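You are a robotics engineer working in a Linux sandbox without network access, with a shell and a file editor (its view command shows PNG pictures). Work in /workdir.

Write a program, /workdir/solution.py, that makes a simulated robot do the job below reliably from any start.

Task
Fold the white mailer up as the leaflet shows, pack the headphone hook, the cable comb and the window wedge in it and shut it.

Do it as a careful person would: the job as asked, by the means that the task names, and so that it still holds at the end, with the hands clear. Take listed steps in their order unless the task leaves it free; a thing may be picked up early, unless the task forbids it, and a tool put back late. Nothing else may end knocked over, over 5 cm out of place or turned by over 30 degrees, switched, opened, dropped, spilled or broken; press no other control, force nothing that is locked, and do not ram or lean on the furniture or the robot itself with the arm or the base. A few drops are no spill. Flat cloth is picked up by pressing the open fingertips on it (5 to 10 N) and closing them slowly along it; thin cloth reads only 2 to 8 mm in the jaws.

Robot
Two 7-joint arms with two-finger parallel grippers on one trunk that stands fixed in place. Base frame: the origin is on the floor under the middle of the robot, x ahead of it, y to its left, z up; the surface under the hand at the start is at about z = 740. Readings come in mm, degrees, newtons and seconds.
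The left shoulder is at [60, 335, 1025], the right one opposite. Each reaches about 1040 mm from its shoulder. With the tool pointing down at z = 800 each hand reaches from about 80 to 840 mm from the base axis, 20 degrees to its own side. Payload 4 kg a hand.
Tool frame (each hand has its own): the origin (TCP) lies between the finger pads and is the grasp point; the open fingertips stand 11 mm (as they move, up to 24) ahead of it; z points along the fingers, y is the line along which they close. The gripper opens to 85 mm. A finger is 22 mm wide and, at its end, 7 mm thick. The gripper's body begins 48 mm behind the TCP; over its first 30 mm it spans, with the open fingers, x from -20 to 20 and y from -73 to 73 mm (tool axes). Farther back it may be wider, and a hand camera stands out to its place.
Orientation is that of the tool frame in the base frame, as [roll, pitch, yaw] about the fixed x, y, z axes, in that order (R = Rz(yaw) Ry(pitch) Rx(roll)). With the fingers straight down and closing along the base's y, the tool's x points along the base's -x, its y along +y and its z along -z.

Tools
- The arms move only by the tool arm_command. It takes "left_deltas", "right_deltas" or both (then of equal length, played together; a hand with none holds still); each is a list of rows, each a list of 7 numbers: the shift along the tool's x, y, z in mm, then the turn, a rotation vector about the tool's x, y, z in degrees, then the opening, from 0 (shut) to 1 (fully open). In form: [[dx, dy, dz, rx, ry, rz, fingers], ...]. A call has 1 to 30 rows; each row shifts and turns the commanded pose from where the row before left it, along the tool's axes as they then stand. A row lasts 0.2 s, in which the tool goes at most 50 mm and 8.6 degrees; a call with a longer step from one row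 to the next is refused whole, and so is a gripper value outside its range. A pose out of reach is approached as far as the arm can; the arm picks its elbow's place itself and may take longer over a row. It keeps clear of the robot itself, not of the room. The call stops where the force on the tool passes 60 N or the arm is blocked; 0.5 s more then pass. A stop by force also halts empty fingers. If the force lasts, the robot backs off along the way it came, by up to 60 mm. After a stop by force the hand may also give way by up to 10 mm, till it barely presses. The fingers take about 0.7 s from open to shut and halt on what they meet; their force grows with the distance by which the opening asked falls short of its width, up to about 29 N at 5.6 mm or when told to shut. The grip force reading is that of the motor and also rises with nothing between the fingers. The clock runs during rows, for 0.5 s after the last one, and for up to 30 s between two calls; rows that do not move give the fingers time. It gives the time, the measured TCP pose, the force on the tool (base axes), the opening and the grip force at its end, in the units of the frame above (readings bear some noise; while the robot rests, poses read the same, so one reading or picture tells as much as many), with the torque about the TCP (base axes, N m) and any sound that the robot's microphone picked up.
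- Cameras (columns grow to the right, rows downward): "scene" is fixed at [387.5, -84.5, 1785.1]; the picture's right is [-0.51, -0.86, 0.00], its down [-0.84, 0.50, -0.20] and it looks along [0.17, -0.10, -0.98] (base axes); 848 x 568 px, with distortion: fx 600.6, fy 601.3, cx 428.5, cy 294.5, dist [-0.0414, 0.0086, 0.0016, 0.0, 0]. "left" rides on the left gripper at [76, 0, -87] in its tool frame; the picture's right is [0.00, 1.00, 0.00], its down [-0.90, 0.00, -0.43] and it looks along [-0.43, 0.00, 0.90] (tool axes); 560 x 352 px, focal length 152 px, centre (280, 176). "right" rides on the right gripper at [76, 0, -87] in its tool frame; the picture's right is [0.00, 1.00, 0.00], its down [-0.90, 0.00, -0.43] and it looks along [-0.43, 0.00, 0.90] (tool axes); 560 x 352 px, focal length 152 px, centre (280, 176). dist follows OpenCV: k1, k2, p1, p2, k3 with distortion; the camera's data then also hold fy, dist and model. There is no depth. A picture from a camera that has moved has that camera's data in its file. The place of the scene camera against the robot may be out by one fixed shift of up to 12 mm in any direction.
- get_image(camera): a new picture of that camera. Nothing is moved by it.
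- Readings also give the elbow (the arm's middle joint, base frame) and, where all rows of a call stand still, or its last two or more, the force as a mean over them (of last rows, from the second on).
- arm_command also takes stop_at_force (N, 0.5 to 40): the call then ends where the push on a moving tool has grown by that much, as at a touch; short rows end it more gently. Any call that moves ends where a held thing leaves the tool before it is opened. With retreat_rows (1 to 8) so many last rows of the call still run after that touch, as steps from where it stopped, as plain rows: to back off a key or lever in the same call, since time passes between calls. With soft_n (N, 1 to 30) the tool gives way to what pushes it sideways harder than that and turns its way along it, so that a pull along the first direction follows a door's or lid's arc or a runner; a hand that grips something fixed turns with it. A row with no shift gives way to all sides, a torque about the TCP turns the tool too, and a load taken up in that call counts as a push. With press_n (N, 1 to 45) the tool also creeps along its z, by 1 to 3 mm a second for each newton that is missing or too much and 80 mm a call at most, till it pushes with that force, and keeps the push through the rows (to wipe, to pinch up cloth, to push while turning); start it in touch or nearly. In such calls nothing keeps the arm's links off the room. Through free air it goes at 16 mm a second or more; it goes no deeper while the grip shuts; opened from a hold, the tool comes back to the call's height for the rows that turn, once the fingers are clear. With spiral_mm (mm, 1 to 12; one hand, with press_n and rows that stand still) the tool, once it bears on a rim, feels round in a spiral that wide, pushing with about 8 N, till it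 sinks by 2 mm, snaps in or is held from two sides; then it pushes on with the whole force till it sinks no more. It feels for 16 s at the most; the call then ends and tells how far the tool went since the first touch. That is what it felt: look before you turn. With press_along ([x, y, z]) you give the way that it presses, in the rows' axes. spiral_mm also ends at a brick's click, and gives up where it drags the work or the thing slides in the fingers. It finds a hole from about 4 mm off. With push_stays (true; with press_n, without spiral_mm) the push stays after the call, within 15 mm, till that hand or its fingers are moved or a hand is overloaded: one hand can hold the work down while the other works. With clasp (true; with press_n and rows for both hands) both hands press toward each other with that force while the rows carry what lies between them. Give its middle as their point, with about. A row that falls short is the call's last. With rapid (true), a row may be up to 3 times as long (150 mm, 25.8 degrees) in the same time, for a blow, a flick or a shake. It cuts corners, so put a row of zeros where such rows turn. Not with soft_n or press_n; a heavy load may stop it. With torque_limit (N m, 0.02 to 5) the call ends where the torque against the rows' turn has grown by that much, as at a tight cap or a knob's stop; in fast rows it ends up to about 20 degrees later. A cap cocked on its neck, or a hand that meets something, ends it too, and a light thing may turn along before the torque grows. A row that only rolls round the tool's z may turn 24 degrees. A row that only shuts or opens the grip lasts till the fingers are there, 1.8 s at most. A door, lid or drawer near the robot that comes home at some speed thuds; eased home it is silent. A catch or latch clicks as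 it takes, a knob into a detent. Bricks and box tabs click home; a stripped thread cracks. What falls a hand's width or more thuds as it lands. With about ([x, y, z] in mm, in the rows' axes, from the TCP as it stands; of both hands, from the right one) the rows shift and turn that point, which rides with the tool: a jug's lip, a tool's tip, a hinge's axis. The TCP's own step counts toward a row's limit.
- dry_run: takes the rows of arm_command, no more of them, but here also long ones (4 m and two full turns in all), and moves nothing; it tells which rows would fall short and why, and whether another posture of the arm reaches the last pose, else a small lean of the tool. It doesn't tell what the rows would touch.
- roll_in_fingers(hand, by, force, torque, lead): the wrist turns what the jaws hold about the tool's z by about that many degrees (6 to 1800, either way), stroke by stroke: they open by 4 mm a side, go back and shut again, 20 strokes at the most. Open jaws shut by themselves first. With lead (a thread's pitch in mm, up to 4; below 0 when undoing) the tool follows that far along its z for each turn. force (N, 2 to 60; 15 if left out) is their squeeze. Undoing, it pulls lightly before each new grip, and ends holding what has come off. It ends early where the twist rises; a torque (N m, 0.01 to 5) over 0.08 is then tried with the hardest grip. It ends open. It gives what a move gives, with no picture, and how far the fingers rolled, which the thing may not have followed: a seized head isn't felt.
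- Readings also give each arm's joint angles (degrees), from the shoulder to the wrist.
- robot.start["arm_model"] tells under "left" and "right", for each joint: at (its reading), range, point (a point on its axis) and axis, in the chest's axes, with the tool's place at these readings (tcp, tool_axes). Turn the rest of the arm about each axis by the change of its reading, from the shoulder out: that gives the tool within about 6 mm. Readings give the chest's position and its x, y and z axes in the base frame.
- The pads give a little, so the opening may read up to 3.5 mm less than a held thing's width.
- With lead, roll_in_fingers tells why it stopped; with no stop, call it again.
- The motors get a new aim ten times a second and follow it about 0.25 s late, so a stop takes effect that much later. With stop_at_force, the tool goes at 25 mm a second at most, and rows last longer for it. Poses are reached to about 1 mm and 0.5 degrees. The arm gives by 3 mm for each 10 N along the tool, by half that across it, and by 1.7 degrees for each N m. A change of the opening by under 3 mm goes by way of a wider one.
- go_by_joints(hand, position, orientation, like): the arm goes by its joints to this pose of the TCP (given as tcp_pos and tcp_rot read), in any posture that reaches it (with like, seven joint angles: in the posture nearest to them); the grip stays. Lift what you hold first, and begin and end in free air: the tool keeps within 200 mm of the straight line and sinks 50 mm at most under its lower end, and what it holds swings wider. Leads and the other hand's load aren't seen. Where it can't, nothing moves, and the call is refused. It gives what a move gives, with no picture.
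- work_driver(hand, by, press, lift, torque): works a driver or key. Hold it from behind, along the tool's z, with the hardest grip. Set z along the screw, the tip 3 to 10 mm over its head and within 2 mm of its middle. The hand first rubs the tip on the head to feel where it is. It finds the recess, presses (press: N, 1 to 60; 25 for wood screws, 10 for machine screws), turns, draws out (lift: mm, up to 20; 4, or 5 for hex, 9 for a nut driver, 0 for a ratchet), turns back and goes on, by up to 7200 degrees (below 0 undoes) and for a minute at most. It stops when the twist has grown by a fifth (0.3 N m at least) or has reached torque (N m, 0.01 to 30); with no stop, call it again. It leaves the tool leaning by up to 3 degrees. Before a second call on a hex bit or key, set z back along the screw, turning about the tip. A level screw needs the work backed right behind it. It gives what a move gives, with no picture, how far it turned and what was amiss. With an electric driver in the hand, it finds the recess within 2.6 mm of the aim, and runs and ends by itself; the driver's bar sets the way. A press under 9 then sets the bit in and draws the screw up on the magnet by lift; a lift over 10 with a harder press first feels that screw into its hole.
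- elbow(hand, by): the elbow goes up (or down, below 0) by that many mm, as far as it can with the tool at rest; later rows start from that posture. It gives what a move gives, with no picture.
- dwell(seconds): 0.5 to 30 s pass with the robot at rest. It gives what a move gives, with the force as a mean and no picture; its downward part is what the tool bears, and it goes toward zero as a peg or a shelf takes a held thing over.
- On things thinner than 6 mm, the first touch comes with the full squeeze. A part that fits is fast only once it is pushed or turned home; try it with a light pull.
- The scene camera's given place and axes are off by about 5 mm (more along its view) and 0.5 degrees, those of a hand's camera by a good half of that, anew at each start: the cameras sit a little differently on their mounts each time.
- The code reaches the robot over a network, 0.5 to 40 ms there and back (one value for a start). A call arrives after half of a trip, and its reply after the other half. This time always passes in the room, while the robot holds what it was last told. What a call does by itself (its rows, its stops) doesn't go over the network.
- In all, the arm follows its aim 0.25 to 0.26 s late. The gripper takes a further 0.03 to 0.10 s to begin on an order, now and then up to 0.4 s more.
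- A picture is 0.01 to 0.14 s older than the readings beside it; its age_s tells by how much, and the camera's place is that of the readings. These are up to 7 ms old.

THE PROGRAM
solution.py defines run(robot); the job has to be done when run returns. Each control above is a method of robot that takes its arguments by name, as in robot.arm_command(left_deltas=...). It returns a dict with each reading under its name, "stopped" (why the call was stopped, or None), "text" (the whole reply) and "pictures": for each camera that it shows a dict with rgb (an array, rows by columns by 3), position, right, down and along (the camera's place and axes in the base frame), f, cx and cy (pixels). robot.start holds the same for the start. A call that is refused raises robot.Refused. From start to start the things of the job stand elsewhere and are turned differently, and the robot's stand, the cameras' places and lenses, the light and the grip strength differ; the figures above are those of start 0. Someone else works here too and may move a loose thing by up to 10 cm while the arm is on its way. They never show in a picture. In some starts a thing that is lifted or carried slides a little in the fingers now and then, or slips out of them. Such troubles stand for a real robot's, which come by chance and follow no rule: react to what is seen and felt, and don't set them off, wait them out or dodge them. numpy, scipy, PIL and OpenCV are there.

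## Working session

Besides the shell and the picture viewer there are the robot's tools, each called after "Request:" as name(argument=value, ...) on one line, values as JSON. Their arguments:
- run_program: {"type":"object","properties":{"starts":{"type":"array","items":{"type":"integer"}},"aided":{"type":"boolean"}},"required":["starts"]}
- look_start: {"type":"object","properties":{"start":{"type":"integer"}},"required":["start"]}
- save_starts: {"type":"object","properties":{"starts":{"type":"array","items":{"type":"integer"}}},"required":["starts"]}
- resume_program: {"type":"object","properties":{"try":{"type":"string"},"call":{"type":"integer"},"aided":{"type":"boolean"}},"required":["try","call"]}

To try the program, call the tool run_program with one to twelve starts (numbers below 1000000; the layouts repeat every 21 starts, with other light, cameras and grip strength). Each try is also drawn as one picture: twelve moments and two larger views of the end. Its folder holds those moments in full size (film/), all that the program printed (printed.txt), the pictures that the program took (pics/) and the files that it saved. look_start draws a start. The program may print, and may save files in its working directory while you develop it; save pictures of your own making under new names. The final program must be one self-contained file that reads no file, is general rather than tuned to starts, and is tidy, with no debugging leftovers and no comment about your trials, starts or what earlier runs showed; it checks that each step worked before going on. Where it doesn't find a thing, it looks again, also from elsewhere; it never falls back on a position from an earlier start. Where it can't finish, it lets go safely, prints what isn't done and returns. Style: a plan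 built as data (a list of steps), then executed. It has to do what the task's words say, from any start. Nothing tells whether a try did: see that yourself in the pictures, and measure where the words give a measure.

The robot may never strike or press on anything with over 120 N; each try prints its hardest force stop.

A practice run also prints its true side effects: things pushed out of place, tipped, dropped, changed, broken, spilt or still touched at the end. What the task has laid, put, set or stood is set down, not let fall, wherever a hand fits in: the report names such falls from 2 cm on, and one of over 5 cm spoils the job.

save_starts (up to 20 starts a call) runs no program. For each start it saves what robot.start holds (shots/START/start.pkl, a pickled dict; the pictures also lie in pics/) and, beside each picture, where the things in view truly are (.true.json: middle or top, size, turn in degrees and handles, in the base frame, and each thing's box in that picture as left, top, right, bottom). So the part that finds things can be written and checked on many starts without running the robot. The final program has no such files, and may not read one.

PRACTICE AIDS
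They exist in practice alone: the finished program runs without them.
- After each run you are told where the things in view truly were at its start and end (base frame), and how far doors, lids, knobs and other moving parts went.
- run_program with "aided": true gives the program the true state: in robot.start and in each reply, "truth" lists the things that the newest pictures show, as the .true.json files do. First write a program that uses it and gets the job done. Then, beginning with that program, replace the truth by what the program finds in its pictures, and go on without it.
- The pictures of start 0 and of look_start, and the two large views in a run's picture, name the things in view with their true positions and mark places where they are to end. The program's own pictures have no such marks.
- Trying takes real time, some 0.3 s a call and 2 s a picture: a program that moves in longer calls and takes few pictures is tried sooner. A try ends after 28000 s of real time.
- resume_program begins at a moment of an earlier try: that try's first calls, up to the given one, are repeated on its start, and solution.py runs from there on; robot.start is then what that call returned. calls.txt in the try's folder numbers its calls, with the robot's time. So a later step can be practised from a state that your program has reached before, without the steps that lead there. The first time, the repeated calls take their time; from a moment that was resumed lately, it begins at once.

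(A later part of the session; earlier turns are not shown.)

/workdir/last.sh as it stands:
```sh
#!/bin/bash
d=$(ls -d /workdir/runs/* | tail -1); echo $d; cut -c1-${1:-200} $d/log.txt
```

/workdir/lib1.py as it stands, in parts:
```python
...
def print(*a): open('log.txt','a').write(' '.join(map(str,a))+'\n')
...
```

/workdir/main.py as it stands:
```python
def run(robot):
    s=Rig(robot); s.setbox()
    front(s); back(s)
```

Request:
run_program(starts=[9], aided=true)

```text
start 9: the program crashed; ended at 64 s after 27 calls; force stops 0; side effects: none; picture: runs/015_start9/film.png
truly, at the start (base frame, mm): white mailer middle [506.0, 53.0, 741.0], turned -90.0 degrees; headphone hook middle [598.0, -248.0, 748.0], turned 156.0 degrees; white mailer inside top [510.0, 53.0, 743.0], turned -90.0 degrees; cable comb middle [725.0, 258.0, 748.0], turned -5.0 degrees; window wedge middle [635.0, -130.0, 748.0], turned 28.0 degrees; white mailer left front ear middle [419.0, 168.0, 741.0], turned to -0.0 degrees (shut 90.0, open 0.0); white mailer right inner wall middle [507.0, -141.0, 741.0], turned to 0.0 degrees (shut 90.0, open 0.0); white mailer left outer wall middle [505.0, 178.0, 741.0], turned to -0.0 degrees (shut 90.0, open 0.0); white mailer front wall middle [418.0, 53.0, 741.0], turned to 0.0 degrees (shut 90.0, open 0.0); white mailer left wall top middle [505.0, 213.0, 741.0], turned to 0.0 degrees (shut 90.0, open 0.0); white mailer right wall top middle [507.0, -107.0, 741.0], turned to 0.0 degrees (shut 90.0, open 0.0); white mailer left inner wall middle [505.0, 247.0, 741.0], turned to 0.0 degrees (shut 90.0, open 0.0); white mailer right outer wall middle [507.0, -72.0, 741.0], turned to -0.0 degrees (shut 90.0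, open 0.0); white mailer left back ear middle [592.0, 169.0, 741.0], turned to 0.0 degrees (shut 90.0, open 0.0); white mailer right front ear middle [420.0, -62.0, 741.0], turned to -0.0 degrees (shut 90.0, open 0.0); white mailer back wall middle [594.0, 54.0, 741.0], turned to -0.0 degrees (shut 90.0, open 0.0)
truly, at the end (base frame, mm): white mailer middle [512.0, 52.0, 742.0], turned -90.0 degrees; headphone hook middle [598.0, -248.0, 748.0], turned 156.0 degrees; white mailer inside top [516.0, 52.0, 743.0], turned -90.0 degrees; cable comb middle [725.0, 258.0, 748.0], turned -5.0 degrees; window wedge middle [635.0, -130.0, 748.0], turned 28.0 degrees; white mailer back wall middle [600.0, 52.0, 742.0], turned to 0.0 degrees (shut 90.0, open 0.0); white mailer front wall middle [451.0, 52.0, 772.0], turned to 81.6 degrees (shut 90.0, open 0.0); white mailer left back ear middle [599.0, 167.0, 742.0], turned to 0.1 degrees (shut 90.0, open 0.0); white mailer left outer wall middle [512.0, 177.0, 742.0], turned to 0.0 degrees (shut 90.0, open 0.0); white mailer lid middle [686.0, 52.0, 742.0], turned to -0.0 degrees (shut 90.0, open 0.0); white mailer right back ear middle [598.0, -63.0, 742.0], turned to 0.1 degrees (shut 90.0, open 0.0); white mailer right outer wall middle [512.0, -73.0, 742.0], turned to 0.1 degrees (shut 90.0, open 0.0); white mailer left front ear middle [447.0, 167.0, 771.0], turned to -10.8 degrees (shut 90.0, open 0.0); white mailer right front ear middle [446.0, -62.0, 771.0], turned to -10.8 degrees (shut 90.0, open 0.0); white mailer left wall top middle [512.0, 212.0, 742.0], turned to -0.0 degrees (shut 90.0, open 0.0); white mailer left lid wing middle [687.0, 157.0, 742.0], turned to -0.0 degrees (shut 90.0, open 0.0)
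truly, parts that move: white mailer left front ear turns from 90 (shut) to 0 (open) degrees: -0 at the start, -22.6 to -0 on the way, -10.8 at the end; white mailer right inner wall turns from 90 (shut) to 0 (open) degrees: 0 at the start, 0 to 0 on the way, 0 at the end; white mailer left outer wall turns from 90 (shut) to 0 (open) degrees: -0 at the start, -0 to 0.6 on the way, 0 at the end; white mailer front wall turns from 90 (shut) to 0 (open) degrees: 0 at the start, 0 to 146.1 on the way, 81.6 at the end; white mailer left wall top turns from 90 (shut) to 0 (open) degrees: 0 at the start, 0 to 0 on the way, -0 at the end; white mailer right wall top turns from 90 (shut) to 0 (open) degrees: 0 at the start, -0.1 to 0 on the way, -0.1 at the end; white mailer left inner wall turns from 90 (shut) to 0 (open) degrees: 0 at the start, 0 to 0 on the way, 0 at the end; white mailer right outer wall turns from 90 (shut) to 0 (open) degrees: -0 at the start, -0 to 0.8 on the way, 0.1 at the end
Traceback (most recent call last):
  File "solution.py", line 159, in run
    front(s); back(s)
              ~~~~^^^
  File "solution.py", line 146, in back
    s.go(left=s.turn('left',[-190,0,130],H,1),right=s.turn('right',[u,300,130],D),free=True)
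    ~~~~^^^^^^^^^^^^^^^^^^^^^^^^^^^^^^^^^^^^^^^^^^^^^^^^^^^^^^^^^^^^^^^^^^^^^^^^^^^^^^^^^^^^
  File "solution.py", line 79, in go
    if 'out of reach' in s.last['text']: raise RuntimeError(s.last['text'])
                                         ^^^^^^^^^^^^^^^^^^^^^^^^^^^^^^^^^^
RuntimeError: time_s: 63.5
left_tcp_pos: [556.0, 61.1, 802.5]
left_tcp_rot: [171.9, 22.9, -14.4]
left_contact_force: [32.8, -7.7, -6.0]
left_torque: [0.8, 3.12, -0.02]
left_gripper_width: 61.7
left_grasp_force: 0.0
left_joint angles: [18.9, 65.6, -10.0, 46.7, -2.9, 89.1, -11.4]
left_elbow: [424.7, 210.3, 1202.4]
right_tcp_pos: [540.4, 60.2, 860.9]
right_tcp_rot: [-179.6, 14.2, -178.0]
right_contact_force: [-32.1, 8.4, 5.3]
right_torque: [-0.28, -1.31, 0.16]
right_gripper_width: 0.0
right_grasp_force: 17.2
right_joint angles: [24.9, 50.1, -37.2, 76.3, 46.3, 58.6, 108.9]
right_elbow: [354.0, -201.2, 1296.9]
right hand out of reach, approached as far as the arm can: row 5 (row 5: the arm would meet the other arm; short by 30.0 mm and 1.0 degrees)
left joints allow a turn about the tool's z of: [210.0, -30.0]
right joints allow a turn about the tool's z of: [0.0, -10.0]
chest position: [0.0, 0.1, 1024.7]
chest axes: [[1.0, 0.0, 0.0], [0.0, 1.0, 0.0], [0.0, 0.0, 1.0]]
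```

```bash
cd /workdir; ./last.sh 170
```

```text
/workdir/runs/015_start9
1  t=6.4 (6) | L tip[30.6 32.8 91.1] e[ 0.7 -2.1  1.1] F[-0.8 -0.5 -0.1] g43 | R tip[  32.8 -145.9   91.9] e[ 2.9 -0.9  1.9] F[-0.2 -0.3  0.6] g0
2  t=7.5 (3) | L tip[29.6 36.6 15.6] e[-0.4  1.6  1.6] F[0.7 0.7 0.4] g43 | R tip[  28.9 -137.7    5.2] e[-1.1  1.3 -0.2] F[ 0.5 -0.1 -0.5] g0
3 press t=9.7 (4) | L tip[30.  36.2  6.8] e[ 0.1  0.5 -7.9] F[-4.  -6.4 25.7] g44
4 table t=11.2 (3) | R tip[  28.5 -139.     0.4] e[-1.5  0.   6. ] F[-0.1  0.2 -0.2] g0 stopped in row 5 (
5 edge t=13.2 (5) | R tip[  29.8 -127.9    0.5] e[-0.2 -8.8 -0.2] F[-0.8 -0.7 -0.2] g0 stopped in row 7 (
6 lean on t=14.1 (3) | R tip[  29.  -126.1    0.6] e[-1.4  1.5  0. ] F[ 0.7 -9.7  2.1] g0
7 arc t=16.8 (5) | R tip[ 28.9 -94.3  52.2] e[ 0.4 -1.2  0.8] F[-0.  -0.3  0. ] g0
8 LOOK arc F=9 | box [512.0, 52.0, 741.0] -90.0 0  unseen: TL,IL,IR,WL,T
9  t=18.3 (3) | R tip[  31.5 -139.9   10.8] e[1.4 0.3 0.5] F[-1.   0.3 -0.1] g0
10 LOOK released F=9 | box [512.0, 52.0, 741.0] -90.0 0  unseen: TL,IL,IR,WL,T
11 over t=22.4 (9) | R tip[ 27.9 -38.2  34.4] e[-2.  -1.1  1.4] F[ 0.9 -1.   3.5] g0
12 LOOK over F=129 | box [513.0, 52.0, 741.0] -90.0 0  unseen: TL,IL,IR,WL,T
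13  t=24.6 (3) | R tip[ 29.1 -96.5  41.9] e[-0.8  0.5  0.7] F[ 0.2 -0.7 -0.2] g0
14 LOOK released F=65 | box [513.0, 52.0, 741.0] -90.0 0  unseen: TL,IL,IR,WL,T
15 over t=27.3 (4) | R tip[ 29.  -37.5  33.2] e[-0.9 -0.4  0.2] F[ 0.7 -2.2  2.7] g0
17 LOOK over F=131 | box [513.0, 52.0, 741.0] -90.0 0  unseen: TL,IL,IR,WL,T
18  t=55.0 (3) | R tip[ 29.8 -97.2  41.5] e[-0.1 -0.2  0.3] F[-0.4  0.4 -0.4] g0
19 LOOK released F=77 | box [513.0, 52.0, 741.0] -90.0 0  unseen: TL,IL,IR,WL,T
20 over t=58.1 (5) | R tip[ 29.4 -28.6  24.2] e[-0.8 -4.1  7.8] F[  6.6 -13.   16. ] g0
21 LOOK over F=146 eFL=-23 eFR=-23 | box [513.0, 52.0, 741.0] -90.0 0  unseen: TL,IL,IR,WL,T
22  t=60.5 (4) | R tip[ 29.4 -84.   42.2] e[-0.7  0.2 -1.5] F[ 0.3 -0.2  0.5] g0
23 LOOK released F=82 eFL=-11 eFR=-11 | box [513.0, 52.0, 741.0] -90.0 0  unseen: TL,IL,IR,WL,T
24  t=61.5 (1) | L tip[26.8 26.7 23.2] e[ -4.7  -8.6 -93.6] F[-0.3 -1.4 -4.1] g42 | R tip[  27.3 -101.2   80.7] e[ -2.4  -2.2 -72.7] F[-1.7 -2.   1.9] g0 stopped in row 3
26 LOOK done F=82 eFL=-11 eFR=-11 | box [512.0, 52.0, 742.0] -90.0 0  unseen: TL,IL,IR,WL,T
27  t=63.5 (2) | L tip[-8.3 36.4 45.6] e[184.7  44.  -77.6] F[ 7.7 32.8 -6. ] g62 | R tip[-8.2 34.3 97.6] e[  21.8 -270.8  -33.1] F[ -8.4 -32.1   5.3] g0 right hand out o
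```

```bash
cd /workdir; ./last.sh 900 | grep -E "^24"
```

```text
24  t=61.5 (1) | L tip[26.8 26.7 23.2] e[ -4.7  -8.6 -93.6] F[-0.3 -1.4 -4.1] g42 | R tip[  27.3 -101.2   80.7] e[ -2.4  -2.2 -72.7] F[-1.7 -2.   1.9] g0 stopped in row 3 (left hand): the held thing left the tool; the commanded pose is now the measured one
```

View /workdir/runs/015_start9/film.png

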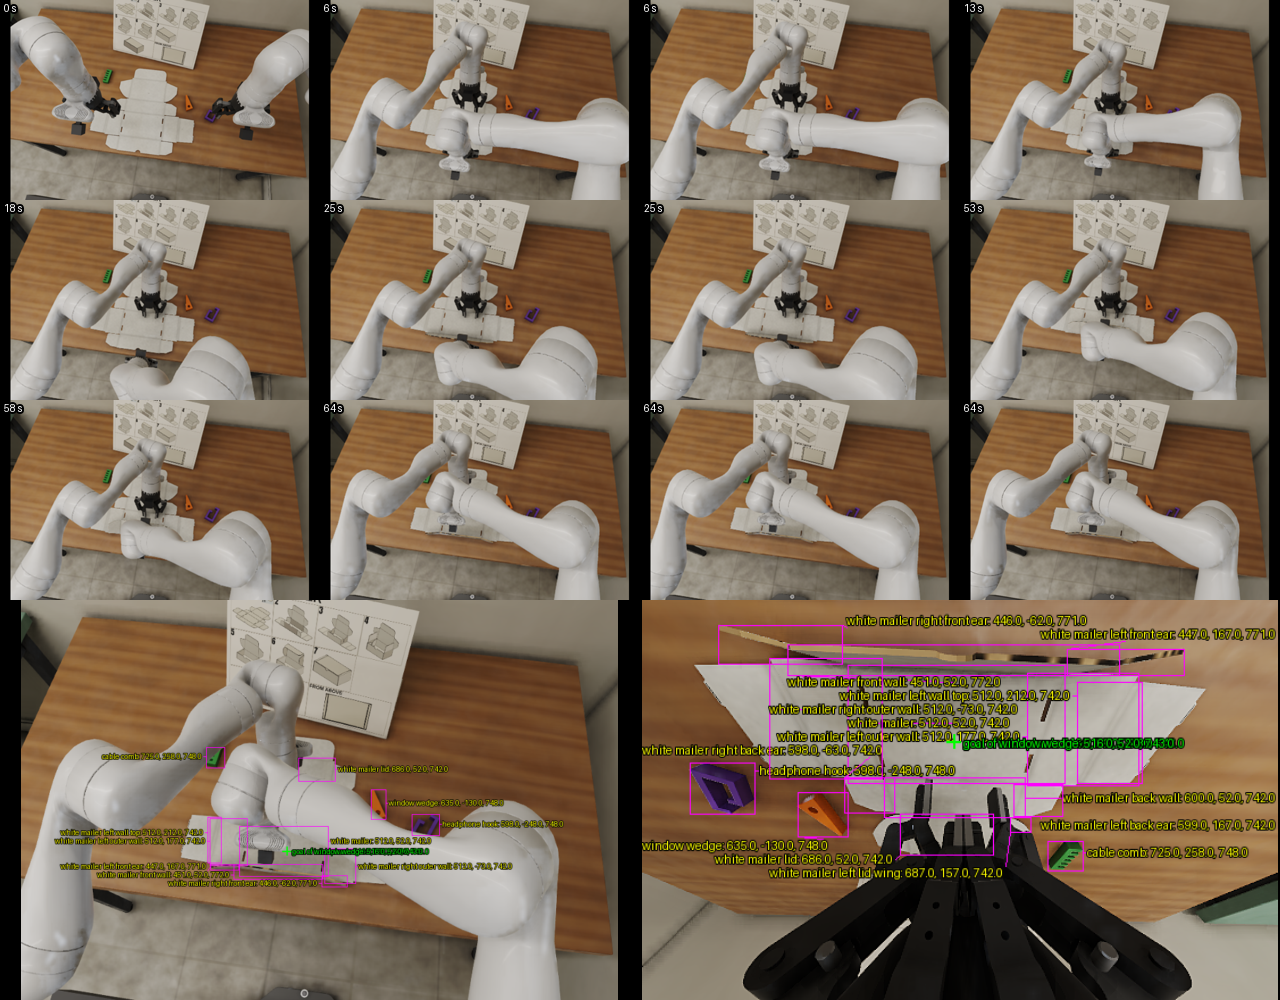

